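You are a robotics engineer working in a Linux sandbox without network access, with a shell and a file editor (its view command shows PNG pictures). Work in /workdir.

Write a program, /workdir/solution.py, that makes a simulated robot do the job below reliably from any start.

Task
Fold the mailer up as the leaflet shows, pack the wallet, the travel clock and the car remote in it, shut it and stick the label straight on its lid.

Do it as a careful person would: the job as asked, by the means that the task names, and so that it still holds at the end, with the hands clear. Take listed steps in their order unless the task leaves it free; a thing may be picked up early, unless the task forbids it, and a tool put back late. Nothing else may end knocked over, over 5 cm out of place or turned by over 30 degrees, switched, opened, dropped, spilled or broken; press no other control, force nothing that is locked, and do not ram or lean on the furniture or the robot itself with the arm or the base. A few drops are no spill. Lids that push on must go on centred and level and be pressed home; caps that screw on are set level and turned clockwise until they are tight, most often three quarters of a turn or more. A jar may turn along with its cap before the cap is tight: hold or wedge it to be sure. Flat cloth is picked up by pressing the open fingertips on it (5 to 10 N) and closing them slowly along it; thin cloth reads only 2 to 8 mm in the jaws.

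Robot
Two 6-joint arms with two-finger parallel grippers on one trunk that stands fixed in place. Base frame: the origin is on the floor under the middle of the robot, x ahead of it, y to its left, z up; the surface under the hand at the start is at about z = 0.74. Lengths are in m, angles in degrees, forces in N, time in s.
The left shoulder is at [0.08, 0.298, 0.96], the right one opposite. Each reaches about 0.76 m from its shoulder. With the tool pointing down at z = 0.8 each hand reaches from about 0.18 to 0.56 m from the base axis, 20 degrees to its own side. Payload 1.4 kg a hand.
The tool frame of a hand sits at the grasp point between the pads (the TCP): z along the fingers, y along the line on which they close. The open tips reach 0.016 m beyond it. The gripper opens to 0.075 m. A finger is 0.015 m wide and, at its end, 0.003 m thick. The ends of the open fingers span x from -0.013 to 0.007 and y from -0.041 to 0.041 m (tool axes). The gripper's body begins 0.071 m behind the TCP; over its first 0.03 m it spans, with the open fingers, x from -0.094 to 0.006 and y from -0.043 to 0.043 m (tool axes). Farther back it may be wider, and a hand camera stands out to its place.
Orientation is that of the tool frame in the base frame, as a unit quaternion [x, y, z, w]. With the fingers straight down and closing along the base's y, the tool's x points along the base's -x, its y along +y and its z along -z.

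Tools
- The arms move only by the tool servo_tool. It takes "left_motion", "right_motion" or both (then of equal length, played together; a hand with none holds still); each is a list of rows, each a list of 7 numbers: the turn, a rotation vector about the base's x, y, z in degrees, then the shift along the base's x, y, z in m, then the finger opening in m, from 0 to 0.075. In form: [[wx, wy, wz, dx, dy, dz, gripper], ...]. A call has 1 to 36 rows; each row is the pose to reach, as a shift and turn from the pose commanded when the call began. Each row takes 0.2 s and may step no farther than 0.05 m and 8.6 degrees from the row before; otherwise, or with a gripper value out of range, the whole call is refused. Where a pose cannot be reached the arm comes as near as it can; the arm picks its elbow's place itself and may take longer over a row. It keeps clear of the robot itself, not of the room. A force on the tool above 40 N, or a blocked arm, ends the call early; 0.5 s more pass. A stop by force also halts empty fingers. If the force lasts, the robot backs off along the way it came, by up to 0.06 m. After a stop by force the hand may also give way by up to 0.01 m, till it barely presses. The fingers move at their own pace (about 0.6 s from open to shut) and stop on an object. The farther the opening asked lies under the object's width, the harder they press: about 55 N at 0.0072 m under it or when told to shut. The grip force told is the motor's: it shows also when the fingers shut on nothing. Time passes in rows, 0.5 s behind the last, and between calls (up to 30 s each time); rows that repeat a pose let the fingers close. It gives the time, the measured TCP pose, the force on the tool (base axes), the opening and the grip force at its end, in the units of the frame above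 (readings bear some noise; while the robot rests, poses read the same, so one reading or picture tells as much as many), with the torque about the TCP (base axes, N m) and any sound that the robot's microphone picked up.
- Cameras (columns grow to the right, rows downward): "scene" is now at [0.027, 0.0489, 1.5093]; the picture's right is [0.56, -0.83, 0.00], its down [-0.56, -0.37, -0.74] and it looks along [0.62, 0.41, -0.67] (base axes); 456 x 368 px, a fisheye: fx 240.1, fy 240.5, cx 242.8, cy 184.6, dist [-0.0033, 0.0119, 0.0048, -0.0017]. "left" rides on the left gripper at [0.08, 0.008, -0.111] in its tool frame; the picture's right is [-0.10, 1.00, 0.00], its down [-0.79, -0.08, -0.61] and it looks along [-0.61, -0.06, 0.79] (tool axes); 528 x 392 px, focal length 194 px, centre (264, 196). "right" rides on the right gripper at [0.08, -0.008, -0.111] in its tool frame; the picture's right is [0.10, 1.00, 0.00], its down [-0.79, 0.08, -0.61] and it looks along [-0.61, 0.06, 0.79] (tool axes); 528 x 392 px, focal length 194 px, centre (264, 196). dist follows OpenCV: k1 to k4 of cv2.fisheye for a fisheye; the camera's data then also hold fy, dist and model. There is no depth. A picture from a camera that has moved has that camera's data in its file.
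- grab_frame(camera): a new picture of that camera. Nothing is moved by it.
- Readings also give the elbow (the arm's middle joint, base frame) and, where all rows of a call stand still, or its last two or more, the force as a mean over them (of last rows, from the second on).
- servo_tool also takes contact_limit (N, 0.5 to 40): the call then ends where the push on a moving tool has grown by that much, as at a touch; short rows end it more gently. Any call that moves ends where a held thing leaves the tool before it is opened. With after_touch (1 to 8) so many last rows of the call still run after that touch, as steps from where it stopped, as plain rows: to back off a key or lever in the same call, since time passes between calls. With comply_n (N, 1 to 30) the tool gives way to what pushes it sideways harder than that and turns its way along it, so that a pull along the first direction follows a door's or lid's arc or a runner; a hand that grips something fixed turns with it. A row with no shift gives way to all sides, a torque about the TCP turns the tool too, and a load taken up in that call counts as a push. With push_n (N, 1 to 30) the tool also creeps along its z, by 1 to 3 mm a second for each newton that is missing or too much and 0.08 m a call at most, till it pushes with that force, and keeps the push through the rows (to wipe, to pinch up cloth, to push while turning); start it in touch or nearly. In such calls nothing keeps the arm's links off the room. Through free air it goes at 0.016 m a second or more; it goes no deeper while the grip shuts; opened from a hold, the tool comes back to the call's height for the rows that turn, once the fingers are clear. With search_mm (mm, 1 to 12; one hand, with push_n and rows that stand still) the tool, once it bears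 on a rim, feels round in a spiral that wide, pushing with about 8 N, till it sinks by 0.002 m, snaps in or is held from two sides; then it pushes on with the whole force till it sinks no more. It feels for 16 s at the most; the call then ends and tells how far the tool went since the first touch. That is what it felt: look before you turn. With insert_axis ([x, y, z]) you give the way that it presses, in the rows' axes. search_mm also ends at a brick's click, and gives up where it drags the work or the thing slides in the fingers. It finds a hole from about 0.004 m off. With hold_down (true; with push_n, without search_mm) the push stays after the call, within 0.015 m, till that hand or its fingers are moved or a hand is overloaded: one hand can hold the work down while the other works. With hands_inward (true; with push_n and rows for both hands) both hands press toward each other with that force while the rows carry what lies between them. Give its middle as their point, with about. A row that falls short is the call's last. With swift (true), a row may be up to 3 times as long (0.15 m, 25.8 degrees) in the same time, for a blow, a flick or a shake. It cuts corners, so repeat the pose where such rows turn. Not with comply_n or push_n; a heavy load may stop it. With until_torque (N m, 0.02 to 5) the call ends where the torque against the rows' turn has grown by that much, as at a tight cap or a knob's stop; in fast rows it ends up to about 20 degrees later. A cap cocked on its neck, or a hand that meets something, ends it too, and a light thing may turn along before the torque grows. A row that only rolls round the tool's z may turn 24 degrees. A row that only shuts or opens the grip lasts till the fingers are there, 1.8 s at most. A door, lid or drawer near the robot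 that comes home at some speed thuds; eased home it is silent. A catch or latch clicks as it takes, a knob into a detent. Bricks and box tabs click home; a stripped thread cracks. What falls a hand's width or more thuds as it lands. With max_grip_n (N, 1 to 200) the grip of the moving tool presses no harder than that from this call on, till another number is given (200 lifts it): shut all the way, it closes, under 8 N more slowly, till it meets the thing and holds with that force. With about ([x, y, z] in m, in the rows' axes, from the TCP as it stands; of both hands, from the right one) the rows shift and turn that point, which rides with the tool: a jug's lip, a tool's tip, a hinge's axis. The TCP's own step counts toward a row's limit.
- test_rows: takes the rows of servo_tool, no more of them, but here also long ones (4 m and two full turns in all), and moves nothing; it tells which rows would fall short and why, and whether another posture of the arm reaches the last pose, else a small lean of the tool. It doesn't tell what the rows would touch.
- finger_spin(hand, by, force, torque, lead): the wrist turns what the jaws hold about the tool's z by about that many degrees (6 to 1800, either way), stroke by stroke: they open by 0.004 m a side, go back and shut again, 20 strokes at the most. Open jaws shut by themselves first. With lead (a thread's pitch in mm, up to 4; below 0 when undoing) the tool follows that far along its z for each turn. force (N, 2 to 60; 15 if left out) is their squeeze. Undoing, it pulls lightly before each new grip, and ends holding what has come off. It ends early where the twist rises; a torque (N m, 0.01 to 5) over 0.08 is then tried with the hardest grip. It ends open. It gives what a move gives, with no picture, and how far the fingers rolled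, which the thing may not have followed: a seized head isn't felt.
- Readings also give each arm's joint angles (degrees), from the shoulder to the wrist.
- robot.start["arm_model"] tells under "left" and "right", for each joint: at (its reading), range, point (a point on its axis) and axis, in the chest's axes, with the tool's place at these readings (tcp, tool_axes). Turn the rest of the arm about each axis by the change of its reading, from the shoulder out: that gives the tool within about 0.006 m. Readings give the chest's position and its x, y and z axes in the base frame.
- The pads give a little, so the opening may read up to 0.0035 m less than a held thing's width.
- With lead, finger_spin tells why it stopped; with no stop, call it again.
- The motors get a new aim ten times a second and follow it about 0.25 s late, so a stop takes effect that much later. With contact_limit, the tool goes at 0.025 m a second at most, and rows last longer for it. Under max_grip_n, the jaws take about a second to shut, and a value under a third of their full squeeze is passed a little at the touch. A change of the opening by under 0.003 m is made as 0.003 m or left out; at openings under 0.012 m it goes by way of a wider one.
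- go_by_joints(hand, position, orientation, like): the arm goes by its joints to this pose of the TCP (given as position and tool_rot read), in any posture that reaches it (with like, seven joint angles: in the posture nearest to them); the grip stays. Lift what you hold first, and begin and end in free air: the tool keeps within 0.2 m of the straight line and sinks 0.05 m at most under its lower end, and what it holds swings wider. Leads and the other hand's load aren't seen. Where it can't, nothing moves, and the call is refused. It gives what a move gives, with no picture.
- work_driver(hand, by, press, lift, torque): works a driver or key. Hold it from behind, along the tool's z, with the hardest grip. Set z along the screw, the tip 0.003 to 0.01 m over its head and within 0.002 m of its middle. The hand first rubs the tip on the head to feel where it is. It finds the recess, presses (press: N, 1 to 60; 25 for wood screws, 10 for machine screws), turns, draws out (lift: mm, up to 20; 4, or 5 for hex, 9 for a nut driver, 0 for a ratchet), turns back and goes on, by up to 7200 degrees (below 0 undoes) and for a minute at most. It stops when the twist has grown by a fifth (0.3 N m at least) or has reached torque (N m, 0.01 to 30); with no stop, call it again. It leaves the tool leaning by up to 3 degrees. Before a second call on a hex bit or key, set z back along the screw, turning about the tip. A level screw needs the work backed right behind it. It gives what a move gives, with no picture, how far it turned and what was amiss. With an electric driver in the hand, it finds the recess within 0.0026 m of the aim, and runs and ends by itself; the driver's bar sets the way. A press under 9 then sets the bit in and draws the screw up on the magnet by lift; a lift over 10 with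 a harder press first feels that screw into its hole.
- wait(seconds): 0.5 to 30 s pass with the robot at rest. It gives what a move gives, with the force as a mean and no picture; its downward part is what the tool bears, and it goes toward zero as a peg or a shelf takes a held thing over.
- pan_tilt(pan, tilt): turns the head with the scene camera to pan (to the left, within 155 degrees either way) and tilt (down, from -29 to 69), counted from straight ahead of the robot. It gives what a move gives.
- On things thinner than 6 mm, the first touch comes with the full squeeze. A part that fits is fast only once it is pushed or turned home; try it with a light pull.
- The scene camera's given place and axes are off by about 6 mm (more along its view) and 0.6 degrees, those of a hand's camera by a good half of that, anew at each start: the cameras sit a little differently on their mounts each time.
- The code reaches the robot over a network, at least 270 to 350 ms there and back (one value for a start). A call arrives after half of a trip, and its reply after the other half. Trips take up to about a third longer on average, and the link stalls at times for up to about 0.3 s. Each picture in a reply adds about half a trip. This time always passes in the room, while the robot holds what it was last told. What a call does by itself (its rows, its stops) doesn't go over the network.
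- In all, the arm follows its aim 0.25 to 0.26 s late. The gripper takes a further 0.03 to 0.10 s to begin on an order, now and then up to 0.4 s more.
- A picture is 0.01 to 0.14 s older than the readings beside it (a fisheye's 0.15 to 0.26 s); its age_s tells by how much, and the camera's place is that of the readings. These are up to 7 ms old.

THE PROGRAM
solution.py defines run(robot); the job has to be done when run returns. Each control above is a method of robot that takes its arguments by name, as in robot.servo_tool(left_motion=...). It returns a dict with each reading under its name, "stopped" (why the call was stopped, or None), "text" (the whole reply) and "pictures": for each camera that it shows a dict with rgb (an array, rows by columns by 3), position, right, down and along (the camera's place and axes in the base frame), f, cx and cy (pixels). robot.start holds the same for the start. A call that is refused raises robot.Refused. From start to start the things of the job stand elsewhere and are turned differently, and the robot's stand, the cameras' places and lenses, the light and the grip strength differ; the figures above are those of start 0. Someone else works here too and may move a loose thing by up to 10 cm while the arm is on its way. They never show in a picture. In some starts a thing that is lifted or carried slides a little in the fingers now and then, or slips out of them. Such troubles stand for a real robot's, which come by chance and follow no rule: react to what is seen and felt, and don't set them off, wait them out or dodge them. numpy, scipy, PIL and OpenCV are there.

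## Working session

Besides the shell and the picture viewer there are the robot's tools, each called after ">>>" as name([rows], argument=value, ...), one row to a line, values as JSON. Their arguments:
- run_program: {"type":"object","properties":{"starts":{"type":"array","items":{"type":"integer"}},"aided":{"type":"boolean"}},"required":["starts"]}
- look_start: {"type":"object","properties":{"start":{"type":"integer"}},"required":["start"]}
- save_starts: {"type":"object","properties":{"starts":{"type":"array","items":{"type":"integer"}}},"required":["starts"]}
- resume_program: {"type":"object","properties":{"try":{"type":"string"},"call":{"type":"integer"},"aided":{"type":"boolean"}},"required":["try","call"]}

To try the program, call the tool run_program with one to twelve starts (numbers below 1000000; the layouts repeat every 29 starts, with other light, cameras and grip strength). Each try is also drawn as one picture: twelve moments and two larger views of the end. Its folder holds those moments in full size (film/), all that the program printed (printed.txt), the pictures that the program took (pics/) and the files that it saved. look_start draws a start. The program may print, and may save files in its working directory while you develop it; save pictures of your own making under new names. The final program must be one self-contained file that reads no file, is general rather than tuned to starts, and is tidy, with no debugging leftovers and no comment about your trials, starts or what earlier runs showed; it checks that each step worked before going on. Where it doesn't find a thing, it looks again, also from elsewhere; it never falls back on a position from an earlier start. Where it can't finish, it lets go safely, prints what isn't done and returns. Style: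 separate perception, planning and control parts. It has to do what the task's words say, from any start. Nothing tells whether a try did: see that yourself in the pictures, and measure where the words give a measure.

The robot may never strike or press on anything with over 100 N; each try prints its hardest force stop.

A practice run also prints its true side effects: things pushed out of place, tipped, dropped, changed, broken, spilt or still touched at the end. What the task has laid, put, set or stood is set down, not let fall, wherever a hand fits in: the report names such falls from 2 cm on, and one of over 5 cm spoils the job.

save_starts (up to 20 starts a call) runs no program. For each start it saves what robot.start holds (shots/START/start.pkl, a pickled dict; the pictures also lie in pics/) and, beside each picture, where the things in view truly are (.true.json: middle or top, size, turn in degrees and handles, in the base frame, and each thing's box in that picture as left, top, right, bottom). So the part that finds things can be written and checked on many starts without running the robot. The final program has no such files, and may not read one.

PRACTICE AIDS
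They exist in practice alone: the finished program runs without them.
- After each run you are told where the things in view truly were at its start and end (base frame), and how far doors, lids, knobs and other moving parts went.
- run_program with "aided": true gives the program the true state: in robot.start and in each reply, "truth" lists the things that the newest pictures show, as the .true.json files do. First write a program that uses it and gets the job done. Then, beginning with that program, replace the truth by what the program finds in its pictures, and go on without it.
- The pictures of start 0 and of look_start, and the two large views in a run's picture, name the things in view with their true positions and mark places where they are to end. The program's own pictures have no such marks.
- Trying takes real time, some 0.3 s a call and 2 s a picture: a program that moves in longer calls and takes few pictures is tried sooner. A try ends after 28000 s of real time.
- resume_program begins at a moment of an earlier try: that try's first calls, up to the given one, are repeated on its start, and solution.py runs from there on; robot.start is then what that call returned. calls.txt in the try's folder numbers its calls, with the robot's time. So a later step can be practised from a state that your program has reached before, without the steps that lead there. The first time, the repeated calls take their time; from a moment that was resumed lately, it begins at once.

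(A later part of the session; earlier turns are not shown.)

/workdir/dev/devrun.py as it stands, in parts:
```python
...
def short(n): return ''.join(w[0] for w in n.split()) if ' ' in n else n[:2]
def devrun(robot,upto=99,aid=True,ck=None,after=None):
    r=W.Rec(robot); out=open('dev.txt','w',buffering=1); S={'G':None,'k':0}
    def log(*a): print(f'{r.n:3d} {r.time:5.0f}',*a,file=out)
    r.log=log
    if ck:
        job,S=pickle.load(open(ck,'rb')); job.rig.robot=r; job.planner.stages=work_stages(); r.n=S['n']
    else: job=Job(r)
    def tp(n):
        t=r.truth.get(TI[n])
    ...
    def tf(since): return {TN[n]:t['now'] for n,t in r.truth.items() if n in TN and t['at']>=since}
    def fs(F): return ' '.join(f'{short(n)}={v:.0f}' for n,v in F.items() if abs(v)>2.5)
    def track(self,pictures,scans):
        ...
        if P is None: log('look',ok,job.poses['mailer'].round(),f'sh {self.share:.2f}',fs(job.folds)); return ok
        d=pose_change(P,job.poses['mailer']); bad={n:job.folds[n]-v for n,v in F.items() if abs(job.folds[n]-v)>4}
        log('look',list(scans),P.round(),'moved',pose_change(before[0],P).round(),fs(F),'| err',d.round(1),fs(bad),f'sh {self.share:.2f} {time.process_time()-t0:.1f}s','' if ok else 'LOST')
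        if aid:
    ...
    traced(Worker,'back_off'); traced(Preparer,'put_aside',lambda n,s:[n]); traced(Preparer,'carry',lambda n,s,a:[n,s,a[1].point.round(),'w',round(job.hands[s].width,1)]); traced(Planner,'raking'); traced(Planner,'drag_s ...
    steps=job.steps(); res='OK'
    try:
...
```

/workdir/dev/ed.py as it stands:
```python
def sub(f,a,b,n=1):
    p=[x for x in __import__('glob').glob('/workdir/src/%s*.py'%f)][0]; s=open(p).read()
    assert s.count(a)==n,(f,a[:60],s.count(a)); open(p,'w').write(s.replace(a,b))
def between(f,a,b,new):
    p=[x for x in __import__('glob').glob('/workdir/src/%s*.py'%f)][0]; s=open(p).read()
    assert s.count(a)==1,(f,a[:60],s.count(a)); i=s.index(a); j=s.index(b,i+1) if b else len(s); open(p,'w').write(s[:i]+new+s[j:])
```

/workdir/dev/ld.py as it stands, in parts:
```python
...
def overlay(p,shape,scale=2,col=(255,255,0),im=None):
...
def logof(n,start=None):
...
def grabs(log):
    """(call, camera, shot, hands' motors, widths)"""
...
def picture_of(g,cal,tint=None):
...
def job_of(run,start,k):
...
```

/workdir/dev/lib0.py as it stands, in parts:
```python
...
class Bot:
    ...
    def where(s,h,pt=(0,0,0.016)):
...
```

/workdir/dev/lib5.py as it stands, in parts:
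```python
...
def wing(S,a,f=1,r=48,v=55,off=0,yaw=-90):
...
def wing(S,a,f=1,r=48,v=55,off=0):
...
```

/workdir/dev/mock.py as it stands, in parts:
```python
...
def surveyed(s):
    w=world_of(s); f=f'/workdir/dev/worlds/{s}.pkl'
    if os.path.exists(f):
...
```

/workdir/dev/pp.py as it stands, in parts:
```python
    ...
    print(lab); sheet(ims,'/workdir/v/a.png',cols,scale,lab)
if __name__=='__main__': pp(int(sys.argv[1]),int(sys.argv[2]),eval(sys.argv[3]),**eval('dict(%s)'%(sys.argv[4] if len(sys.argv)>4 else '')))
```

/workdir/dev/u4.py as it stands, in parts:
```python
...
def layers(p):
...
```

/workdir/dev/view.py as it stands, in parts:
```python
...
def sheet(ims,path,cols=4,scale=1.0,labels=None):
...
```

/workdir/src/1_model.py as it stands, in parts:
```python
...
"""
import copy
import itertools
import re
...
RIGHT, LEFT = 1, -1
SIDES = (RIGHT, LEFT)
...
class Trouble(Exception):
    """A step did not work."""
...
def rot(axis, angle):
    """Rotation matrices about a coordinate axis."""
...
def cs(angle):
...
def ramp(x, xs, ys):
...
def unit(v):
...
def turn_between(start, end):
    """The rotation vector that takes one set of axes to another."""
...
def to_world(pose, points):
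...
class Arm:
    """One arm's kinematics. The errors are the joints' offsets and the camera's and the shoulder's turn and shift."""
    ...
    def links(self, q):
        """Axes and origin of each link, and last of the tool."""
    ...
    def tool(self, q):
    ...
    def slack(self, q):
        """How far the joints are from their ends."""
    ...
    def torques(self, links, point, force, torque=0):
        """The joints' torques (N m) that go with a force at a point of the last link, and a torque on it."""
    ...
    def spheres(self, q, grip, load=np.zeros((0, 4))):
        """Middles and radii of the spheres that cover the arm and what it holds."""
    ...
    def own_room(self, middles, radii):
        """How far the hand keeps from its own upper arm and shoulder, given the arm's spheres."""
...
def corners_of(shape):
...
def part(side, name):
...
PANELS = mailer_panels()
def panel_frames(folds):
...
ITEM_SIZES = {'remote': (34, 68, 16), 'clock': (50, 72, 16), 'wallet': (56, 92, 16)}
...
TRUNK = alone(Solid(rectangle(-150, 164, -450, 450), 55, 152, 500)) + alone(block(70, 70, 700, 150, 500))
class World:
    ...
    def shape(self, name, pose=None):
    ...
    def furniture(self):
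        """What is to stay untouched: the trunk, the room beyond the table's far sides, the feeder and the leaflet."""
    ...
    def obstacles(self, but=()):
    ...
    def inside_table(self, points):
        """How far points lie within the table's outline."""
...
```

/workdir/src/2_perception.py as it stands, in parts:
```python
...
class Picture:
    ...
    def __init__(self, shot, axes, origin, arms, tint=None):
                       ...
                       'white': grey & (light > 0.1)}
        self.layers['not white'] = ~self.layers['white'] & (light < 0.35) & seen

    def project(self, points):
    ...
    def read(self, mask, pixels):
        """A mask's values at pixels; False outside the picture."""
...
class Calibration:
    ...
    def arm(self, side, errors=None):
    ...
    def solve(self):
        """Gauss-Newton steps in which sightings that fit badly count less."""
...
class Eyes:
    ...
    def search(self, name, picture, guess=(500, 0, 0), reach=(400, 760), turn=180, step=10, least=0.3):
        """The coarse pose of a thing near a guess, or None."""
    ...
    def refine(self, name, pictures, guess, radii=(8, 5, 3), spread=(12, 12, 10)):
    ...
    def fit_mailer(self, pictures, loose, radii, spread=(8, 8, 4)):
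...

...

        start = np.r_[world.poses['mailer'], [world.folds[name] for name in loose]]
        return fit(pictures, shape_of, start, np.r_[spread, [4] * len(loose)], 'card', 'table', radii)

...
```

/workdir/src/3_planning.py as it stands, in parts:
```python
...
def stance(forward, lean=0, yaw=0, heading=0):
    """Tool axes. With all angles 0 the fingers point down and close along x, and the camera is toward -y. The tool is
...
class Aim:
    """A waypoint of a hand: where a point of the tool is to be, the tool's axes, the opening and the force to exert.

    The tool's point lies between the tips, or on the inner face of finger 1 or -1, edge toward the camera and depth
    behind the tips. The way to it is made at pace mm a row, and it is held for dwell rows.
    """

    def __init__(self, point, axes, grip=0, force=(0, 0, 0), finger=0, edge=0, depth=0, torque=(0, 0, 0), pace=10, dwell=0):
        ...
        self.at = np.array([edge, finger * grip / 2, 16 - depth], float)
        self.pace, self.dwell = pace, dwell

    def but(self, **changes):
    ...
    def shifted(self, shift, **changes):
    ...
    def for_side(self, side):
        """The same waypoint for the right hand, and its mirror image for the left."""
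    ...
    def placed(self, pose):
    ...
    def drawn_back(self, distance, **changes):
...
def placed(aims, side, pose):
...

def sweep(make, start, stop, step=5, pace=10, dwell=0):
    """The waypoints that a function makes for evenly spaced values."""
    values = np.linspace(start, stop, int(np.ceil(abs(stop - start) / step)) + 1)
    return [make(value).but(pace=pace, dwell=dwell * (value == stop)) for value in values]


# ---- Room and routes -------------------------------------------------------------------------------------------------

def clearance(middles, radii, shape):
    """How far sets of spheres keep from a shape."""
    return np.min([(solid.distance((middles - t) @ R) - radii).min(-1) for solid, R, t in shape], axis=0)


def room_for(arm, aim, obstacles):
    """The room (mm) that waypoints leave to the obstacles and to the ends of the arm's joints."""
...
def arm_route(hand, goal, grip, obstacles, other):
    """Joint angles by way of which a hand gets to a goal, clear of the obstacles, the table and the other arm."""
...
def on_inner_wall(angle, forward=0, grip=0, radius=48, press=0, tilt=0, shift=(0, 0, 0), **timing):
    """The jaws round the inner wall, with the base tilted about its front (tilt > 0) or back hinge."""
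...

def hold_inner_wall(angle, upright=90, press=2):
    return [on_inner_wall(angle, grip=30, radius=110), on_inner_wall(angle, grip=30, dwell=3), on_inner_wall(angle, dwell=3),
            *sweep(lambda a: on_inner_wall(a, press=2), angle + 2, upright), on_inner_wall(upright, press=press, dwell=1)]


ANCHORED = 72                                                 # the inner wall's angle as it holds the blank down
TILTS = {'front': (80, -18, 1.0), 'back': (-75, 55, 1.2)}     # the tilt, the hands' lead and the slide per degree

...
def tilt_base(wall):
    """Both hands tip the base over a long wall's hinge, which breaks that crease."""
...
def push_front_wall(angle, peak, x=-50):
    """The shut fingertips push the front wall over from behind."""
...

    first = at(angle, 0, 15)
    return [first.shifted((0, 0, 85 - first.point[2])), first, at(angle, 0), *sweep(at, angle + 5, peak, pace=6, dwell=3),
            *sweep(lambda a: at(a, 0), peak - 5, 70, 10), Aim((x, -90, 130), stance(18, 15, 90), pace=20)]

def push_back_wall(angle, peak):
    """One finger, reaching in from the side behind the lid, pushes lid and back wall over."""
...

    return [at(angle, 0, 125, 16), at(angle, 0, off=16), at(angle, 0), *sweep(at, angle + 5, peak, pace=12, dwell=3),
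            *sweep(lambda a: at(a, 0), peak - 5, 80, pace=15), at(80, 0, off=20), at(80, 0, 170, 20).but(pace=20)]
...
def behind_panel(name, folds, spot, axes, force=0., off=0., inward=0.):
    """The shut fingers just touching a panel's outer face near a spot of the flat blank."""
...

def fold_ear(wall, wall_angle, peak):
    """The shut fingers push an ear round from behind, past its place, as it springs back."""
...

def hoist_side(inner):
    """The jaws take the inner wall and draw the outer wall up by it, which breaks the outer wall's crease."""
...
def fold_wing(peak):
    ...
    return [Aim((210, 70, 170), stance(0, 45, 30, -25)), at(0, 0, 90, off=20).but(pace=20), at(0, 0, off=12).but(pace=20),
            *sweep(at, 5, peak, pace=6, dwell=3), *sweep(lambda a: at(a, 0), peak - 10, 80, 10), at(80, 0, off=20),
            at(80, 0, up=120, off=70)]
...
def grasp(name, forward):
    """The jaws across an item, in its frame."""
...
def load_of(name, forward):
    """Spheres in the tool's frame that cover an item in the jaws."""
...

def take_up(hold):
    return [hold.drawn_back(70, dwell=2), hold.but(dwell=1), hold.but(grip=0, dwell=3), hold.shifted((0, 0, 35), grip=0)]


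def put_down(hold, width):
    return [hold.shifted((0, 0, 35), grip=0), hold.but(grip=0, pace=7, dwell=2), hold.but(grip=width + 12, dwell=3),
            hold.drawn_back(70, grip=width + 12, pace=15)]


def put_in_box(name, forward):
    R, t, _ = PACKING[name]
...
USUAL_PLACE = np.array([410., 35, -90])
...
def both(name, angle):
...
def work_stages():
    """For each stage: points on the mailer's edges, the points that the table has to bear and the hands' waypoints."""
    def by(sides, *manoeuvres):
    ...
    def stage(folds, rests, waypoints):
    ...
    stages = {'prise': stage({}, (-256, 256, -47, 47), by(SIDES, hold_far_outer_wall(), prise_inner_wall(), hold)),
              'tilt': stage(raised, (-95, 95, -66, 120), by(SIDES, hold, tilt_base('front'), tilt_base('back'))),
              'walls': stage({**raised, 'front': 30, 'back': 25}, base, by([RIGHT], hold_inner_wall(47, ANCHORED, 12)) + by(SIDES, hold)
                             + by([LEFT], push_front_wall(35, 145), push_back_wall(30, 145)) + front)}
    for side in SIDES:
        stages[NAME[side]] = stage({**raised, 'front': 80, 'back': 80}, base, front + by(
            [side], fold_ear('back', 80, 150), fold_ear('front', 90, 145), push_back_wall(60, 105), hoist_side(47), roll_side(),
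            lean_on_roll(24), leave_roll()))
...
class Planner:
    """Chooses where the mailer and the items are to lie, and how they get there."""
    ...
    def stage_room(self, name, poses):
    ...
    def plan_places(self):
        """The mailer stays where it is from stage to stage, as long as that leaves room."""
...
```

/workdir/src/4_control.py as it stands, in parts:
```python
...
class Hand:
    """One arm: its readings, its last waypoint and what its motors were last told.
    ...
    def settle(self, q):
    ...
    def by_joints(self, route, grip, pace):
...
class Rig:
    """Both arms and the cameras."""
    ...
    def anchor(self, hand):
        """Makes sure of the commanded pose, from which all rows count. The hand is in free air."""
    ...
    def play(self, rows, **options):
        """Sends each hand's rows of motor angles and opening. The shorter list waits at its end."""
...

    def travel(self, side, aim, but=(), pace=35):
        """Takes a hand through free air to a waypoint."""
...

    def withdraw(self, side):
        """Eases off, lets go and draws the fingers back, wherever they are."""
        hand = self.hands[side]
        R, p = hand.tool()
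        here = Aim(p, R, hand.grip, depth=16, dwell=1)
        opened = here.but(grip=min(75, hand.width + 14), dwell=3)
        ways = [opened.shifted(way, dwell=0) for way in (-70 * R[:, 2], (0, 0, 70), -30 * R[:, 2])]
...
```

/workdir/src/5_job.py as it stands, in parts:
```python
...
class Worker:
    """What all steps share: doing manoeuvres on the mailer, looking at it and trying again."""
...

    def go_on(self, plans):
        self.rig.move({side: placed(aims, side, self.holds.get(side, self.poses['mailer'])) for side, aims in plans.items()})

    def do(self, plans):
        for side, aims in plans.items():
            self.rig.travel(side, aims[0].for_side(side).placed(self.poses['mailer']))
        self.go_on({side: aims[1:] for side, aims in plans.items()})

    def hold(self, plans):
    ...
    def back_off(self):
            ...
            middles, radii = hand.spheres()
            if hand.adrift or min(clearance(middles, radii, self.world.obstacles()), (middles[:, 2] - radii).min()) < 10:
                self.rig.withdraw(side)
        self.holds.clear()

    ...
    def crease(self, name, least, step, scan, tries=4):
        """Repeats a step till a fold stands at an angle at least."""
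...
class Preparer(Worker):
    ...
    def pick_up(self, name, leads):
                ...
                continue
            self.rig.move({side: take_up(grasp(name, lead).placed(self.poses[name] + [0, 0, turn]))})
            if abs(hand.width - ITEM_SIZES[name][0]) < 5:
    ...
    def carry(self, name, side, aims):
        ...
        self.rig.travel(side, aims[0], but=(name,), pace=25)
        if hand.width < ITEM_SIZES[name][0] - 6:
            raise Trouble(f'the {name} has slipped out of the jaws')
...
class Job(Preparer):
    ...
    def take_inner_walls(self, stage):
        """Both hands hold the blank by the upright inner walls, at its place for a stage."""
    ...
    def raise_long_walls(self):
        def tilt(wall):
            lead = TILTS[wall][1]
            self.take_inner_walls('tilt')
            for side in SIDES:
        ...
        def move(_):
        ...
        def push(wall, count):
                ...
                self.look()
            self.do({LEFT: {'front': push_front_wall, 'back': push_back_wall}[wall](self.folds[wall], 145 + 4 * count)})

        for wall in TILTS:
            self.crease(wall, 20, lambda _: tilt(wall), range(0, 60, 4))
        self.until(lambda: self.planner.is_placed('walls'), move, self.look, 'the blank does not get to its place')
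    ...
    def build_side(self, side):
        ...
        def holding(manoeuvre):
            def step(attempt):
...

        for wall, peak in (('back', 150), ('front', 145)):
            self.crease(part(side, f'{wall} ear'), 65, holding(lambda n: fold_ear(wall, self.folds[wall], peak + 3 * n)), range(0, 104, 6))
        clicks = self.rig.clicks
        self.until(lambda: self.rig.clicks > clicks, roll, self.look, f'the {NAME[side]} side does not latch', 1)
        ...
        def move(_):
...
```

```bash
cd /workdir; cat > dev/ear.py <<'E'
from ld import *
from scipy.spatial import cKDTree
def cloud(folds,skip):
    P=[]
    for name,(R,t) in panel_frames(folds).items():
        if name in skip: continue
        o=np.float32(PANELS[name].solid.outline); lo,hi=o.min(0),o.max(0)
        g=[(x,y,1.5) for x in np.arange(lo[0],hi[0]+1,5) for y in np.arange(lo[1],hi[1]+1,5) if cv2.pointPolygonTest(o,(float(x),float(y)),False)>=0]
        P.append(np.vstack([np.reshape(g,(-1,3)),PANELS[name].solid.points])@R.T+t)
    return cKDTree(np.vstack(P))
AR={s:Arm(s) for s in SIDES}
def score(aim,tree,pose=USUAL_PLACE):
    R,p=aim.tool; f=Arm.FINGER[1:]; balls=np.vstack([Arm.HAND,f,f*[1,-1,1,1]])
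    M=balls[:,:3]@np.swapaxes(R,-1,-2)+p[...,None,:]; c=(tree.query(M)[0]-balls[:,3]).min(-1)
    room=np.min([room_for(AR[s],aim.for_side(s).placed(pose),TRUNK) for s in SIDES],0)
    low=np.where(M[...,0]+balls[:,3]>265,M[...,2]-balls[:,3],200).min(-1)
    return c,room,low
if __name__=='__main__':
  W_=85
  tree=cloud({'back':W_,'front':90,**both('inner',48)},['right back ear'])
  G=np.array(list(itertools.product(range(-30,61,10),range(20,75,6),range(-120,121,15))),float)
  axes=rot(Z,-G[:,0])@stance(0,G[:,1],G[:,2])     # heading, lean, yaw
  for a in (0,20,40,60,80,100,125,150):
    best=[]
    for out,up in ((34,38),(34,48),(26,50)):
        R,t=panel_frames({'back':W_,'right back ear':a})['right back ear']
        un=axes[:,:,2]@R[:,2]; k=un>-0.15
        aim=Aim(R@[95+out,49+up,-3]+t,axes[k]); aim.point=np.tile(aim.point,(k.sum(),1))
        c,room,low=score(aim,tree)
        s=np.minimum(c,room-10)
        for i in np.argsort(-s)[:3]: best.append((round(s[i]),out,up,G[k][i].tolist(),round(c[i]),round(room[i]),round(low[i]),round(un[k][i],2)))
    print(a); [print('   ',b) for b in sorted(best,reverse=True)[:4]]
E
cd dev; time python ear.py
```

```text
0
    (24, 34, 48, [-10.0, 62.0, 15.0], 24, 38, 68, np.float64(0.11))
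    (23, 34, 38, [-20.0, 44.0, -60.0], 23, 37, 83, np.float64(0.17))
    (22, 34, 38, [-10.0, 62.0, 30.0], 22, 39, 40, np.float64(0.11))
    (22, 34, 38, [-10.0, 62.0, 15.0], 22, 37, 58, np.float64(0.11))
20
    (18, 34, 48, [20.0, 62.0, 120.0], 18, 60, 24, np.float64(-0.04))
    (18, 34, 48, [-10.0, 68.0, 30.0], 18, 30, 37, np.float64(0.43))
    (18, 34, 38, [-10.0, 62.0, 30.0], 18, 42, 41, np.float64(0.4))
    (17, 34, 48, [20.0, 68.0, 105.0], 17, 58, 1, np.float64(-0.03))
40
    (27, 34, 48, [30.0, 62.0, 120.0], 27, 61, 25, np.float64(0.12))
    (26, 34, 38, [30.0, 56.0, 120.0], 26, 61, 31, np.float64(0.11))
    (25, 34, 48, [30.0, 56.0, 120.0], 25, 62, 41, np.float64(0.11))
    (23, 34, 48, [40.0, 50.0, 120.0], 23, 63, 57, np.float64(-0.04))
60
    (27, 34, 48, [60.0, 38.0, 0.0], 27, 63, 200, np.float64(-0.03))
    (27, 34, 48, [40.0, 44.0, 120.0], 27, 63, 73, np.float64(0.21))
    (26, 34, 48, [60.0, 50.0, 15.0], 26, 62, 200, np.float64(-0.03))
    (24, 34, 38, [60.0, 44.0, 15.0], 24, 62, 200, np.float64(-0.03))
80
    (28, 34, 48, [40.0, 38.0, 120.0], 28, 63, 200, np.float64(0.38))
    (27, 34, 48, [60.0, 32.0, -15.0], 27, 52, 200, np.float64(0.17))
    (25, 34, 48, [60.0, 38.0, 0.0], 25, 63, 200, np.float64(0.2))
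    (24, 34, 38, [40.0, 38.0, 120.0], 24, 62, 200, np.float64(0.38))
100
    (29, 34, 48, [40.0, 38.0, 120.0], 29, 63, 200, np.float64(0.54))
    (26, 34, 48, [50.0, 38.0, 120.0], 26, 63, 200, np.float64(0.48))
    (25, 34, 48, [60.0, 32.0, -15.0], 25, 47, 200, np.float64(0.35))
    (23, 34, 38, [30.0, 38.0, 120.0], 23, 62, 200, np.float64(0.59))
125
    (25, 34, 48, [40.0, 38.0, 120.0], 25, 62, 200, np.float64(0.65))
    (22, 34, 48, [50.0, 38.0, 120.0], 22, 62, 200, np.float64(0.63))
    (21, 26, 50, [50.0, 44.0, 120.0], 21, 62, 200, np.float64(0.71))
    (20, 34, 48, [30.0, 38.0, 120.0], 20, 62, 200, np.float64(0.65))
150
    (18, 34, 48, [50.0, 44.0, 120.0], 18, 62, 200, np.float64(0.74))
    (17, 34, 48, [60.0, 44.0, 120.0], 17, 61, 200, np.float64(0.75))
    (17, 34, 48, [40.0, 44.0, 120.0], 17, 62, 200, np.float64(0.71))
    (17, 34, 38, [40.0, 38.0, 120.0], 17, 61, 200, np.float64(0.64))
real	0m6.103s
user	0m5.821s
sys	0m0.286s
```

```bash
cd /workdir/dev; cat > /tmp/a.py <<'E'
import sys; sys.path.insert(0,'/workdir/dev')
from ear import *
from scipy.optimize import differential_evolution
trees={w:cloud({'back':w,'front':90,**both('inner',48)},['right back ear']) for w in (78,92)}
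A=np.arange(0,151,10.); FR={w:[panel_frames({'back':w,'right back ear':a})['right back ear'] for a in A] for w in trees}
def ev(v,show=False):
    h,l,y=(np.interp(A,[0,70,150],v[3*k:3*k+3]) for k in range(3)); axes=rot(Z,-h)@stance(0,l,y); out=[]
    for w,tree in trees.items():
        P=np.array([R@[95+v[9],49+v[10],-3]+t for R,t in FR[w]]); n=np.array([R[:,2] for R,t in FR[w]]); un=(axes[:,:,2]*n).sum(1)
        c,room,low=score(Aim(P,axes),tree); out.append(np.min([c,room-12,100*un+22,(low-60)],0))
        if show: print(c.round(),room.round(),low.round(),un.round(2),sep='\n')
    turn=np.linalg.norm(turn_between(axes[:-1],axes[1:]),axis=1).sum()
    return -np.min(out)-0.1*np.mean(out)+0.03*turn
for yb in ((-90,30),(60,130)):
    r=differential_evolution(ev,[(-30,20),(0,70),(0,80)]+[(25,70)]*3+[yb]*3+[(32,36),(36,48)],maxiter=45,popsize=8,seed=1,polish=False); print(r.fun,r.x.round()); ev(r.x.round(),True)
E
time python /tmp/a.py
```

```text
-6.44201507053719 [-10.  68.  78.  55.  34.  37. -14.   6.   1.  32.  46.]
[15. 10. 13. 16. 20. 23. 27. 30. 29. 26. 23. 21. 20. 17. 16. 16.]
[38. 47. 53. 57. 60. 61. 62. 63. 63. 63. 63. 60. 53. 46. 39. 32.]
[ 87.  96. 105. 113. 139. 166. 200. 200. 200. 200. 200. 200. 200. 200. 200. 200.]
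[ 0.02 -0.   -0.02 -0.04 -0.05 -0.05 -0.04 -0.04  0.08  0.19  0.3   0.4   0.5   0.58  0.65  0.71]
[13.  7.  9.  8.  8.  8. 11. 11. 13. 14. 15. 14. 13. 11.  9.  9.]
[40. 49. 54. 58. 60. 61. 62. 63. 63. 63. 63. 58. 50. 43. 36. 30.]
[ 89.  97. 104. 111. 136. 162. 200. 200. 200. 200. 200. 200. 200. 200. 200. 200.]
[0.16 0.14 0.12 0.1  0.08 0.07 0.05 0.03 0.11 0.19 0.27 0.34 0.41 0.46 0.51 0.55]
1.8411478336532467 [  7.  38.  47.  50.  40.  36. 129. 122. 124.  36.  48.]
[ 9. 12. 17. 22. 26. 28. 31. 33. 34. 34. 32. 31. 31. 28. 24. 19.]
[14. 40. 61. 62. 62. 63. 63. 63. 63. 63. 63. 62. 62. 62. 61. 61.]
[ 59.  63.  67.  71.  76.  80.  83.  87. 200. 200. 200. 200. 200. 200. 200. 200.]
[-0.22 -0.15 -0.08 -0.    0.07  0.15  0.22  0.29  0.39  0.48  0.56  0.62  0.67  0.7   0.71  0.71]
[-2.  1.  2.  3.  7. 11. 15. 19. 21. 21. 20. 19. 16. 12.  7.  2.]
[14. 40. 62. 62. 63. 63. 63. 63. 63. 63. 63. 63. 62. 62. 61. 61.]
[ 61.  64.  66.  69.  72.  75.  77.  80. 200. 200. 200. 200. 200. 200. 200. 200.]
[-0.07  0.    0.08  0.14  0.2   0.26  0.31  0.35  0.42  0.48  0.53  0.56  0.58  0.58  0.57  0.55]
real	1m13.800s
user	1m13.469s
sys	0m0.097s
```

```bash
cd /workdir/dev; cat > /tmp/a.py <<'E'
import sys; sys.path.insert(0,'/workdir/dev')
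from ear import *
from scipy.optimize import differential_evolution
A=np.array([0,15,30,45,60,80,100,125,150.]); TR={}
def tree(w):
    w=int(round(w/3)*3)
    if w not in TR: TR[w]=cloud({'back':w,'front':90,**both('inner',48)},['right back ear'])
    return TR[w]
f=Arm.FINGER[1:]; balls=np.vstack([Arm.HAND,f,f*[1,-1,1,1]])
def ev(v,show=False):
    h,l,y=(np.interp(A,[0,60,150],v[3*k:3*k+3]) for k in range(3)); axes=rot(Z,-h)@stance(0,l,y); out=[]
    up=np.interp(A,[0,60],v[10:12]); F=np.interp(A,[0,15,150],[0,66,104])/v[9]
    for w0,g in ((80,.18),(88,.18),(90,0)):
        ws=w0+g*F*np.cos(np.radians(A))*up; FR=[panel_frames({'back':w,'right back ear':a})['right back ear'] for a,w in zip(A,ws)]
        P=np.array([R@[95+v[9],49+u,-5]+t for (R,t),u in zip(FR,up)]); n=np.array([R[:,2] for R,t in FR]); un=(axes[:,:,2]*n).sum(1)
        aim=Aim(P,axes); R,p=aim.tool; M=balls[:,:3]@np.swapaxes(R,-1,-2)+p[:,None]
        c=np.array([(tree(w).query(m)[0]-balls[:,3]).min() for w,m in zip(ws,M)])
        low=np.where(M[...,0]+balls[:,3]>255,M[...,2]-balls[:,3],200).min(-1)
        room=np.min([room_for(AR[s],aim.for_side(s).placed(USUAL_PLACE),TRUNK) for s in SIDES],0) if g==0 else c*0+99
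        out.append(np.min([c,room-18,100*un+18,(low-70)],0))
        if show: print(ws.round(),c.round(),room.round(),low.round(),un.round(2))
    turn=np.linalg.norm(turn_between(axes[:-1],axes[1:]),axis=1).sum()
    return -np.min(out)-0.1*np.mean(out)+0.02*turn
r=differential_evolution(ev,[(-30,20),(20,70),(40,85)]+[(25,70)]*3+[(-60,30)]*3+[(32,36),(32,48),(36,50)],maxiter=60,popsize=7,seed=1,polish=False); print(r.fun,r.x.round()); ev(r.x.round(),True)
E
time python /tmp/a.py
```

```text
-9.915272844151133 [-5. 62. 73. 50. 50. 37. 14. 15. -0. 36. 46. 49.]
[80. 95. 94. 93. 90. 84. 76. 66. 58.] [12. 12. 13. 20. 23. 21. 20. 23. 29.] [99. 99. 99. 99. 99. 99. 99. 99. 99.] [ 91. 116. 116.  82. 200. 200. 200. 200. 200.] [-0.05  0.1   0.06  0.02 -0.03  0.18  0.41  0.68  0.88]
[ 88. 103. 102. 101.  98.  92.  84.  74.  66.] [12. 11. 11. 10. 17. 14. 15. 19. 25.] [99. 99. 99. 99. 99. 99. 99. 99. 99.] [ 93. 114. 113.  78. 200. 200. 200. 200. 200.] [0.04 0.19 0.15 0.09 0.02 0.2  0.39 0.64 0.83]
[90. 90. 90. 90. 90. 90. 90. 90. 90.] [13. 12. 15. 21. 23. 15. 10. 12. 10.] [47. 55. 59. 61. 62. 63. 63. 63. 42.] [ 93. 116. 117.  83. 200. 200. 200. 200. 200.] [ 0.07  0.04  0.02 -0.   -0.03  0.2   0.38  0.53  0.59]
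real	0m49.597s
user	0m49.647s
sys	0m0.092s
```

```bash
cd /workdir/dev; cat > /tmp/a.py <<'E'
exec(open('/workdir/dev/ld.py').read())
ims=[]
for st,calls in ((6,(69,74)),(8,(63,68)),(11,(63,71))):
  job=job_of(99,st,2); cal=job.eyes.calibration; L=logof(99,st); G={g[0]:g for g in grabs(L)}
  for i in calls:
    name='wallet' if st!=11 else 'clock' if i==63 else 'remote'
    p,_=picture_of(G[i],cal,job.eyes.tints.get(G[i][1])); s=job.eyes.search(name,p,job.poses[name],(24,24),15,5); f=job.eyes.refine(name,[p],s,(7,4,3),(5,5,5))
    u=p.project(np.array([[*s[:2],8]]))[0].astype(int); im=overlay(p,job.world.shape(name,f.values),3); im=np.pad(im,((200,200),(200,200),(0,0)))
    ims.append(im[3*u[1]+20:3*u[1]+380,3*u[0]+20:3*u[0]+380]); print(name,round(job.eyes.score,2),f.count,round(f.share,2))
sheet(ims,'/workdir/v/a.png',3,1)
E
python /tmp/a.py
```

```text
wallet 0.77 63 0.59
wallet 0.77 59 0.56
wallet 0.81 69 0.65
wallet 0.8 66 0.62
clock 0.88 67 0.74
remote 0.77 44 0.58
```

View /workdir/v/a.png

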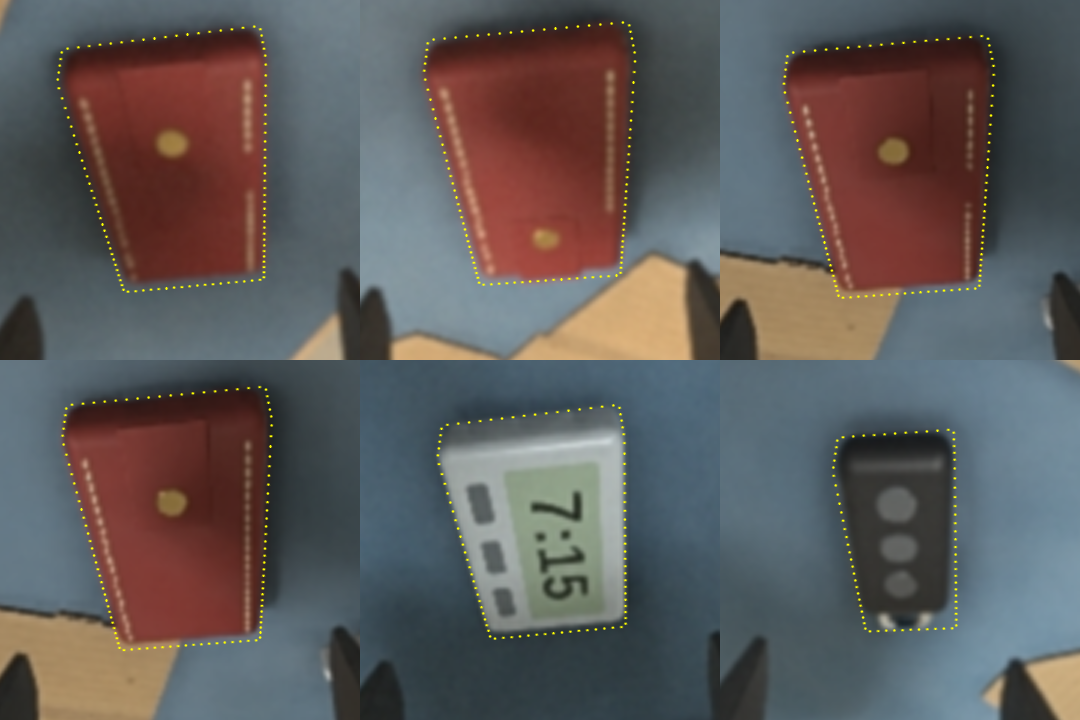

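```bash
cd /workdir; python - <<'E'
exec(open('/workdir/dev/ed.py').read())
sub(3,'''    behind the tips. The way to it is made at pace mm a row, and it is held for dwell rows.
''','''    behind the tips. The way to it is made at pace mm a row, and it is held for dwell rows. At a firm waypoint the
    force is corrected till the point is really there.
''')
sub(3,"self.pace, self.dwell = pace, dwell","self.pace, self.dwell, self.firm = pace, dwell, False")
between(3,'def sweep(','# ---- Room','''def sweep(make, start, stop, step=5, pace=10, dwell=0):
    """The waypoints that a function makes for evenly spaced values."""
    values = np.linspace(start, stop, int(np.ceil(abs(stop - start) / step)) + 1)
    return [make(value).but(pace=pace, dwell=dwell * (value == stop)) for value in values]


def overfold(make, start, peak, pace):
    """The waypoints that push a fold to a peak past its place, as it springs back."""
    *way, last = sweep(make, start, peak, pace=pace, dwell=3)
    return [*way, last.but(firm=True)]


''')
sub(3,"*sweep(at, angle + 5, peak, pace=6, dwell=3),\n            *sweep(lambda a: at(a, 0), peak - 5, 70, 10)","*overfold(at, angle + 5, peak, 6),\n            *sweep(lambda a: at(a, 0), peak - 5, 70, 10)")
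sub(3,"*sweep(at, angle + 5, peak, pace=12, dwell=3),","*overfold(at, angle + 5, peak, 12),")
sub(3,"*sweep(at, 5, peak, pace=6, dwell=3), *sweep(lambda a: at(a, 0), peak - 10, 80, 10)","*overfold(at, 5, peak, 6), *sweep(lambda a: at(a, 0), peak - 10, 80, 10)")
between(3,'def fold_ear(','def hoist_side','''def fold_front_ear(peak):
    """The shut fingers push the ear round from behind, while the other hand holds its wall."""
    def at(a, effort=1, up=38, off=0):
        axes = stance(*(ramp(a, [0, 60, 150], ys) for ys in ([28, 32, 25], [30, 30, 52], [-45, -45, -25])))
        return behind_panel('right front ear', {'front': 90, 'right front ear': a}, (132, -49 - up), axes,
                            effort * ramp(a, [0, 15, 150], [0, 1.8, 2.8]), off)

    return [at(0, up=100, off=15), at(0, off=12), *overfold(at, 5, peak, 5), *sweep(lambda a: at(a, 0), peak - 8, 70, 10),
            at(70, 0, up=100, off=10)]


def fold_back_ear(wall, peak, upright=105):
    """The same under the lid's wing. The back wall gives way to the push, forward as far as upright."""
    def at(a, effort=1, off=0, lean=None):
        force = effort * ramp(a, [0, 15, 150], [0, 2, 3.1])
        heading, slant, yaw = (ramp(a, [0, 60, 150], ys) for ys in ([5, -62, -73], [50, 50, 37], [14, 15, 0]))
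        folds = {'back': lean or min(wall + 7 * force * cs(a)[0], upright), 'right back ear': a}
        return behind_panel('right back ear', folds, (128, 94), stance(0, slant, yaw, heading), force, off)

    back = sweep(lambda a: at(a, 0, lean=wall - 15), peak - 8, 70, 10)
    return [at(0, off=14).drawn_back(70), at(0, off=14).but(dwell=1), *overfold(at, 5, peak, 5), *back, back[-1].drawn_back(80)]


''')
sub(3,"fold_ear('back', 80, 150), fold_ear('front', 90, 145)","fold_back_ear(85, 150), fold_front_ear(145)")
sub(3,"push_front_wall(35, 145), push_back_wall(30, 145)","push_front_wall(35, 150), push_back_wall(30, 152)")
between(3,'def take_up(','def put_down','''def take_up(hold):
    return [hold.drawn_back(70, dwell=2), hold.but(dwell=1), hold.but(grip=0, dwell=3), hold.shifted((0, 0, 35), grip=0)]


def is_gripped(name, width):
    """Whether an opening of the jaws fits an item. The wallet squashes."""
    return -10 < width - ITEM_SIZES[name][0] < 5


''')
between(4,'    def travel(','    def withdraw','''    def follow(self, side, aims):
        """Takes a hand through waypoints, and sees to it that it gets to the firm ones."""
        start = 0
        for count, aim in enumerate(aims, 1):
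            if aim.firm:
                self.move({side: aims[start:count]})
                self.trim(side, unit(aim.force)[None], limit=1 + 2 * np.linalg.norm(aim.force))
                start = count
        self.move({side: aims[start:]})

    def travel(self, side, aim, but=(), pace=35):
        """Takes a hand through free air to a waypoint."""
        hand, goal = self.hands[side], self.hands[side].arm.solve(*aim.tool)
        if hand.arm.slack(goal) < 0:
            raise Trouble(f'the {hand.name} hand cannot reach that far')
        route = arm_route(hand, goal, max(aim.grip, hand.width), self.world.obstacles(but), self.hands[-side])
        rows = hand.by_joints(route, aim.grip, pace)
        self.play({side: rows + rows[-1:] * aim.dwell})
        if hand.adrift:
            self.anchor(hand)

    def trim(self, side, directions, tolerance=2, limit=12):
        """Corrects the force of the last waypoint till the tool's point is there, as seen along some directions."""
        hand = self.hands[side]
        for _ in range(3):
            miss = directions @ hand.miss()
            if np.linalg.norm(miss) < tolerance:
                break
            levers = hand.arm.torques(hand.arm.links(hand.q), hand.aim.point, directions)
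            give = 1000 * (levers * np.radians(Arm.GIVE)) @ levers.T
            force = hand.aim.force + np.linalg.solve(give, miss) @ directions
            self.move({side: [hand.aim.but(force=force * min(1, limit / np.linalg.norm(force)), dwell=2)]})

    def set_down(self, side):
        """Lowers what a hand carries till it touches something."""
        hand = self.hands[side]
        R, p = hand.tool()
        hand.settle(hand.arm.solve(R, p))
        with contextlib.suppress(Trouble):
            self.move({side: [Aim((*p[:2], 20), R, hand.grip, depth=16, pace=5)]}, contact_limit=5)

''')
sub(4,'''        """Eases off, lets go and draws the fingers back, wherever they are."""
        hand = self.hands[side]
''','''        """Eases off, lets go and draws the fingers back, wherever they are."""
        hand = self.hands[side]
        if len(hand.load) and hand.width > 20:
            self.set_down(side)
''')
sub(1,'import copy\n','import contextlib\nimport copy\n')
between(5,'    def go_on(','    def do(','''    def go_on(self, plans):
        plans = {side: placed(aims, side, self.holds.get(side, self.poses['mailer'])) for side, aims in plans.items()}
        if len(plans) == 1:
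            self.rig.follow(*plans.popitem())
        else:
            self.rig.move(plans)

''')
sub(5,"if hand.adrift or min(","if hand.adrift or len(hand.load) or min(")
between(5,"            self.rig.move({side: take_up(grasp(name, lead).placed(self.poses[name]","            self.rig.withdraw(side)\n        raise","""            *close, lift = take_up(grasp(name, lead).placed(self.poses[name] + [0, 0, turn]))
            self.rig.move({side: close})
            if is_gripped(name, hand.width):
                hand.load = load_of(name, lead)
                self.rig.move({side: [lift]})
                return side, lead, turn
""")
sub(5,"if hand.width < ITEM_SIZES[name][0] - 6:","if not is_gripped(name, hand.width):")
sub(5,"""            self.do({LEFT: {'front': push_front_wall, 'back': push_back_wall}[wall](self.folds[wall], 145 + 4 * count)})""",
"""            self.do({LEFT: {'front': push_front_wall, 'back': push_back_wall}[wall](self.folds[wall], 150 + 2 * count)})""")
sub(5,"""        for wall in TILTS:
            self.crease(wall, 72,""","""        for wall in ('back', 'front'):
            self.crease(wall, 74,""")
between(5,"        for wall, peak in (('back', 150)","        clicks = self.rig.clicks","""        upright = 90 if part(-side, 'outer') in self.latched else 105
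        self.crease(part(side, 'back ear'), 65, holding(lambda n: fold_back_ear(self.folds['back'], 150 + 3 * n, upright)), range(0, 104, 6))
        self.crease(part(side, 'front ear'), 65, holding(lambda n: fold_front_ear(145 + 3 * n)), range(0, 104, 6))
""")
sub(5,"upright = 90 if part(-side, 'outer') in self.latched else 105","upright = 92 if self.folds[part(-side, 'outer')] > 80 else 105")
sub(2,"        self.layers['not white']","        self.layers['not card'] = seen & ~card\n        self.layers['not white']")
sub(2,"[4] * len(loose)], 'card', 'table', radii)","[4] * len(loose)], 'card', 'not card', radii)")
s=open('/workdir/dev/devrun.py').read()
s=s.replace("fs(F),'| err'","'true',fs(F),'| est',fs({n:job.folds[n] for n in {*scans,*job.world.loose} if n not in F}),'| err'")
s=s.replace("    steps=job.steps()","""    TRIM=Rig.trim; BO=Worker.back_off; S.setdefault('bo',0)
    def trim(self,side,d,**k):
        h=self.hands[side]; a=(d@h.miss()).round(1); f=np.linalg.norm(h.aim.force); t=fs(tf(r.n)); TRIM(self,side,d,**k); log('   trim',a,'>',(d@h.miss()).round(1),f'F {f:.1f}>{np.linalg.norm(h.aim.force):.1f}',t,'>',fs(tf(r.n)))
    Rig.trim=trim
    def attempt(self,step,*a):
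        try: step(*a); return True
        except Trouble as e:
            log('   INTERRUPTED',e); S['bo']+=1
            if S['bo']>patience: raise RuntimeError('too many interruptions')
            self.back_off(); return False
    Worker.attempt=attempt
    steps=job.steps()""").replace("after=None):","after=None,patience=3):")
open('/workdir/dev/devrun.py','w').write(s)
E
cat > /tmp/a.py <<'E'
exec(open('/workdir/dev/ld.py').read())
job=job_of(99,18,2); P=job.planner; P.stages=work_stages(); print(job.poses['feeder'],job.world.table,[ (corners_of([x]).min(0),corners_of([x]).max(0)) for x in job.world.leaflet])
grid = np.array(list(itertools.product(range(335, 480, 15), range(-5, 240, 20), range(-114, -65, 8))), float)
for n in P.stages:
    r=P.stage_room(n,grid); print(n,r.max().round(),grid[r.argmax()],(r>0).sum())
E
python /tmp/a.py
```

```text
[ 381.32 -276.83  -88.47] [[ 170.47  915.33]
 [ 176.29 -620.42]
 [ 829.67 -617.95]
 [ 823.86  917.8 ]] [(array([471.56, 474.61,   0.  ]), array([830.45, 912.6 , 270.  ]))]
prise 22.0 [335. 135. -90.] 14
tilt -0.0 [410. 235. -82.] 0
walls 18.0 [410.  95. -74.] 12
right 19.0 [380. 115. -82.] 35
left 24.0 [410.  35. -90.] 73
pack 24.0 [ 425.   -5. -114.] 370
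shut 24.0 [410.  -5. -98.] 48
```

```bash
cd /workdir; cat > /tmp/a.py <<'E'
exec(open('/workdir/dev/ld.py').read())
job=job_of(99,18,2); P=job.planner; P.stages=work_stages(); w=job.world
grid = np.array(list(itertools.product(range(335, 480, 15), range(-5, 240, 20), range(-114, -65, 8))), float)
F=w.furniture(); names=['plate','post','w','w','w','leaf','feeder','label']
st=P.stages['tilt']; cols=[];lab=[]
for j,o in enumerate(F): cols.append(clearance(to_world(grid,st.outline),0,[o])); lab.append('outline '+names[j])
cols.append(2*w.inside_table(to_world(grid,st.rests)).min(1)); lab.append('rests')
for k,(side,aim) in enumerate(st.waypoints):
    a=aim.placed(grid); arm=job.hands[side].arm; q=arm.solve(*a.tool); sp=arm.spheres(q,a.grip); t=f'{side} {aim.point.round()} {aim.axes[:,2].round(1)} '
    pushed = q + arm.GIVE * arm.torques(arm.links(q), a.point, a.force, a.torque)
    cols.append(3*np.minimum(arm.slack(q),arm.slack(pushed))); lab.append(t+'slack'); cols.append(arm.own_room(*sp)); lab.append(t+'own')
    for j in (0,1,5,6,7): cols.append(clearance(*sp,[F[j]])); lab.append(t+names[j])
C=np.array(cols).T; m=C.min(1)
for i in np.argsort(-m)[:6]:
    print(grid[i],[(lab[j],round(C[i,j])) for j in np.argsort(C[i])[:4]])
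i=np.flatnonzero((grid==[410,135,-90]).all(1))[0]; print(grid[i],[(lab[j],round(C[i,j])) for j in np.argsort(C[i])[:8]])
E
python /tmp/a.py
```

```text
[380.  75. -82.] [('1 [208.   0.  37.] [-0.7  0.  -0.7] feeder', -3), ('-1 [-175.   -8.   58.] [-0.   0.9 -0.5] slack', 1), ('1 [250.   0.  82.] [-0.7  0.  -0.7] feeder', 6), ('1 [250.   0.  82.] [-0.7  0.  -0.7] label', 18)]
[395.  75. -82.] [('1 [208.   0.  37.] [-0.7  0.  -0.7] feeder', -3), ('1 [175.   0.  50.] [ 0.  -0.3 -1. ] slack', -1), ('1 [250.   0.  82.] [-0.7  0.  -0.7] feeder', 6), ('-1 [-250.    0.   82.] [ 0.7  0.  -0.7] leaf', 9)]
[380.  95. -82.] [('-1 [-175.   -8.   58.] [-0.   0.9 -0.5] slack', -4), ('1 [175.   0.  50.] [ 0.  -0.3 -1. ] slack', 8), ('1 [250.   0.  82.] [-0.7  0.  -0.7] feeder', 13), ('1 [208.   0.  37.] [-0.7  0.  -0.7] feeder', 17)]
[350. 195. -90.] [('-1 [-175.   -8.   58.] [-0.   0.9 -0.5] slack', -5), ('-1 [-197.    0.   45.] [ 0.5  0.  -0.9] leaf', 3), ('-1 [-208.    0.   37.] [ 0.7  0.  -0.7] leaf', 9), ('-1 [-186.    0.   49.] [ 0.2  0.  -1. ] leaf', 9)]
[335. 215. -90.] [('-1 [-175.   -8.   58.] [-0.   0.9 -0.5] slack', -6), ('-1 [-175.   -7.   68.] [-0.   0.7 -0.7] plate', 1), ('1 [175.  -7.  68.] [ 0.   0.7 -0.7] plate', 1), ('-1 [-175.   -8.   58.] [-0.   0.9 -0.5] plate', 2)]
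[365.  75. -82.] [('-1 [-175.   -8.   58.] [-0.   0.9 -0.5] slack', -7), ('1 [208.   0.  37.] [-0.7  0.  -0.7] feeder', -3), ('1 [250.   0.  82.] [-0.7  0.  -0.7] feeder', 6), ('-1 [-175.   -7.   68.] [-0.   0.7 -0.7] plate', 8)]
[410. 135. -90.] [('-1 [-250.    0.   82.] [ 0.7  0.  -0.7] leaf', -55), ('-1 [-208.    0.   37.] [ 0.7  0.  -0.7] leaf', -40), ('1 [175.   0.  50.] [ 0.  -0.3 -1. ] slack', -27), ('-1 [-197.    0.   45.] [ 0.5  0.  -0.9] leaf', 15), ('-1 [-175.   -8.   58.] [-0.   0.9 -0.5] slack', 25), ('1 [175.   0.  50.] [ 0.  -0.3 -1. ] plate', 28), ('1 [250.   0.  82.] [-0.7  0.  -0.7] feeder', 32), ('1 [175.  -6.  66.] [ 0.  -0.2 -1. ] slack', 35)]
```

```bash
cd /workdir; python - <<'E'
exec(open('/workdir/dev/ed.py').read())
between(3,'def hold_inner_wall(','ANCHORED =','''def hold_inner_wall(angle, upright=90, press=2):
    steep = min(angle + 14, upright - 2)
    return [on_inner_wall(steep, grip=50, radius=110), on_inner_wall(steep, grip=50, dwell=2), on_inner_wall(steep, dwell=4),
            *sweep(lambda a: on_inner_wall(a, press=2), steep + 2, upright), on_inner_wall(upright, press=press, dwell=1)]


''')
sub(3,"""              'tilt': stage(raised, (-95, 95, -66, 120), by(SIDES, hold, tilt_base('front'), tilt_base('back'))),
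""","""              'front': stage(raised, (-95, 95, -66, 120), by(SIDES, hold, tilt_base('front'))),
              'back': stage({**raised, 'front': 35}, (-95, 95, -30, 120), by(SIDES, hold, tilt_base('back'))),
""")
sub(5,"self.take_inner_walls('tilt')","self.take_inner_walls(wall)")
E
cat > /tmp/a.py <<'E'
exec(open('/workdir/dev/ld.py').read())
from mock import surveyed
import os
job=job_of(99,18,2); Ws={'18r':job.world}
for s in sorted(int(f[:-4]) for f in os.listdir('/workdir/dev/worlds')): Ws[s]=surveyed(s)
for s,w in Ws.items():
    P=Planner(w,{k:Hand(k) for k in SIDES}); t=time.time()
    try: P.plan_places()
    except Trouble as e: print(e)
    print(s,' '.join(f'{n}{tuple(map(int,p))}:{P.stage_room(n,p[None])[0]:.0f}' for n,p in P.places.items()).replace(', ',','),round(time.time()-t))
E
cd dev; sed -i 's/^if __name__==.*/&/' mock.py; tail -5 mock.py; python /tmp/a.py
```

```text
        T.append(f'{r.t:.0f}/{time.process_time()-t0:.0f}')
    print(start,*T,'calls',r.n,*ev); print('   ',{k:tuple(map(int,v)) for k,v in job.planner.places.items() if (v!=USUAL_PLACE).any()},{f'{a[:14]}:{b}':round(float(v)) for (a,b),v in r.worst.items() if v<{'slack':1,'arms':6}.get(b,4)})
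    return job
if __name__=='__main__':
    for s in map(int,sys.argv[1:]): dry(s)
18r prise(335,115,-90):21 front(395,95,-98):24 back(395,95,-98):24 walls(425,75,-74):24 right(380,135,-82):24 left(410,35,-90):24 pack(425,35,-90):24 shut(425,35,-90):21 4
0 prise(335,135,-90):24 front(395,135,-98):24 back(395,135,-98):24 walls(425,115,-74):21 right(410,155,-90):12 left(425,95,-82):24 pack(425,95,-82):24 shut(425,15,-90):24 4
2 prise(410,35,-90):24 front(410,35,-90):24 back(410,35,-90):24 walls(395,-5,-74):4 right(410,35,-90):24 left(440,75,-74):23 pack(440,75,-74):24 shut(425,15,-90):24 4
6 prise(410,35,-90):24 front(410,35,-90):24 back(410,35,-90):24 walls(410,35,-90):24 right(395,75,-82):24 left(410,35,-90):24 pack(425,35,-90):24 shut(425,35,-90):21 3
there is no room to work on the table
7 prise(335,95,-90):24 front(395,175,-98):24 back(395,175,-98):21 1
8 prise(410,35,-90):24 front(410,35,-90):24 back(410,35,-90):24 walls(410,35,-90):22 right(410,35,-90):24 left(410,35,-90):24 pack(425,35,-90):24 shut(425,35,-90):21 1
11 prise(395,35,-82):24 front(395,35,-82):24 back(380,35,-82):24 walls(395,-5,-82):11 right(410,55,-90):24 left(335,-5,-106):4 pack(425,35,-90):24 shut(425,-5,-90):19 5
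17 prise(365,55,-90):24 front(395,75,-98):24 back(395,75,-98):24 walls(380,55,-90):7 right(380,115,-82):24 left(410,-5,-90):24 pack(425,15,-90):24 shut(425,15,-90):24 4
18 prise(335,115,-90):24 front(395,95,-98):24 back(395,95,-98):24 walls(425,75,-82):24 right(380,135,-82):24 left(410,35,-90):24 pack(425,35,-90):24 shut(425,35,-90):21 4
20 prise(395,95,-90):24 front(395,95,-90):20 back(395,95,-90):24 walls(395,95,-90):18 right(380,135,-82):24 left(410,35,-90):24 pack(425,35,-90):24 shut(425,35,-90):21 3
23 prise(380,95,-90):24 front(395,95,-90):20 back(395,95,-90):24 walls(395,95,-90):18 right(380,135,-82):24 left(410,35,-90):24 pack(425,35,-90):24 shut(425,35,-90):21 4
24 prise(410,35,-90):24 front(410,35,-90):24 back(410,35,-90):24 walls(410,35,-90):24 right(410,75,-90):24 left(410,35,-90):24 pack(425,35,-90):24 shut(425,35,-90):21 3
25 prise(410,35,-90):24 front(410,35,-90):24 back(410,35,-90):24 walls(410,35,-90):24 right(410,35,-90):24 left(410,35,-90):24 pack(425,35,-90):24 shut(425,35,-90):21 1
```

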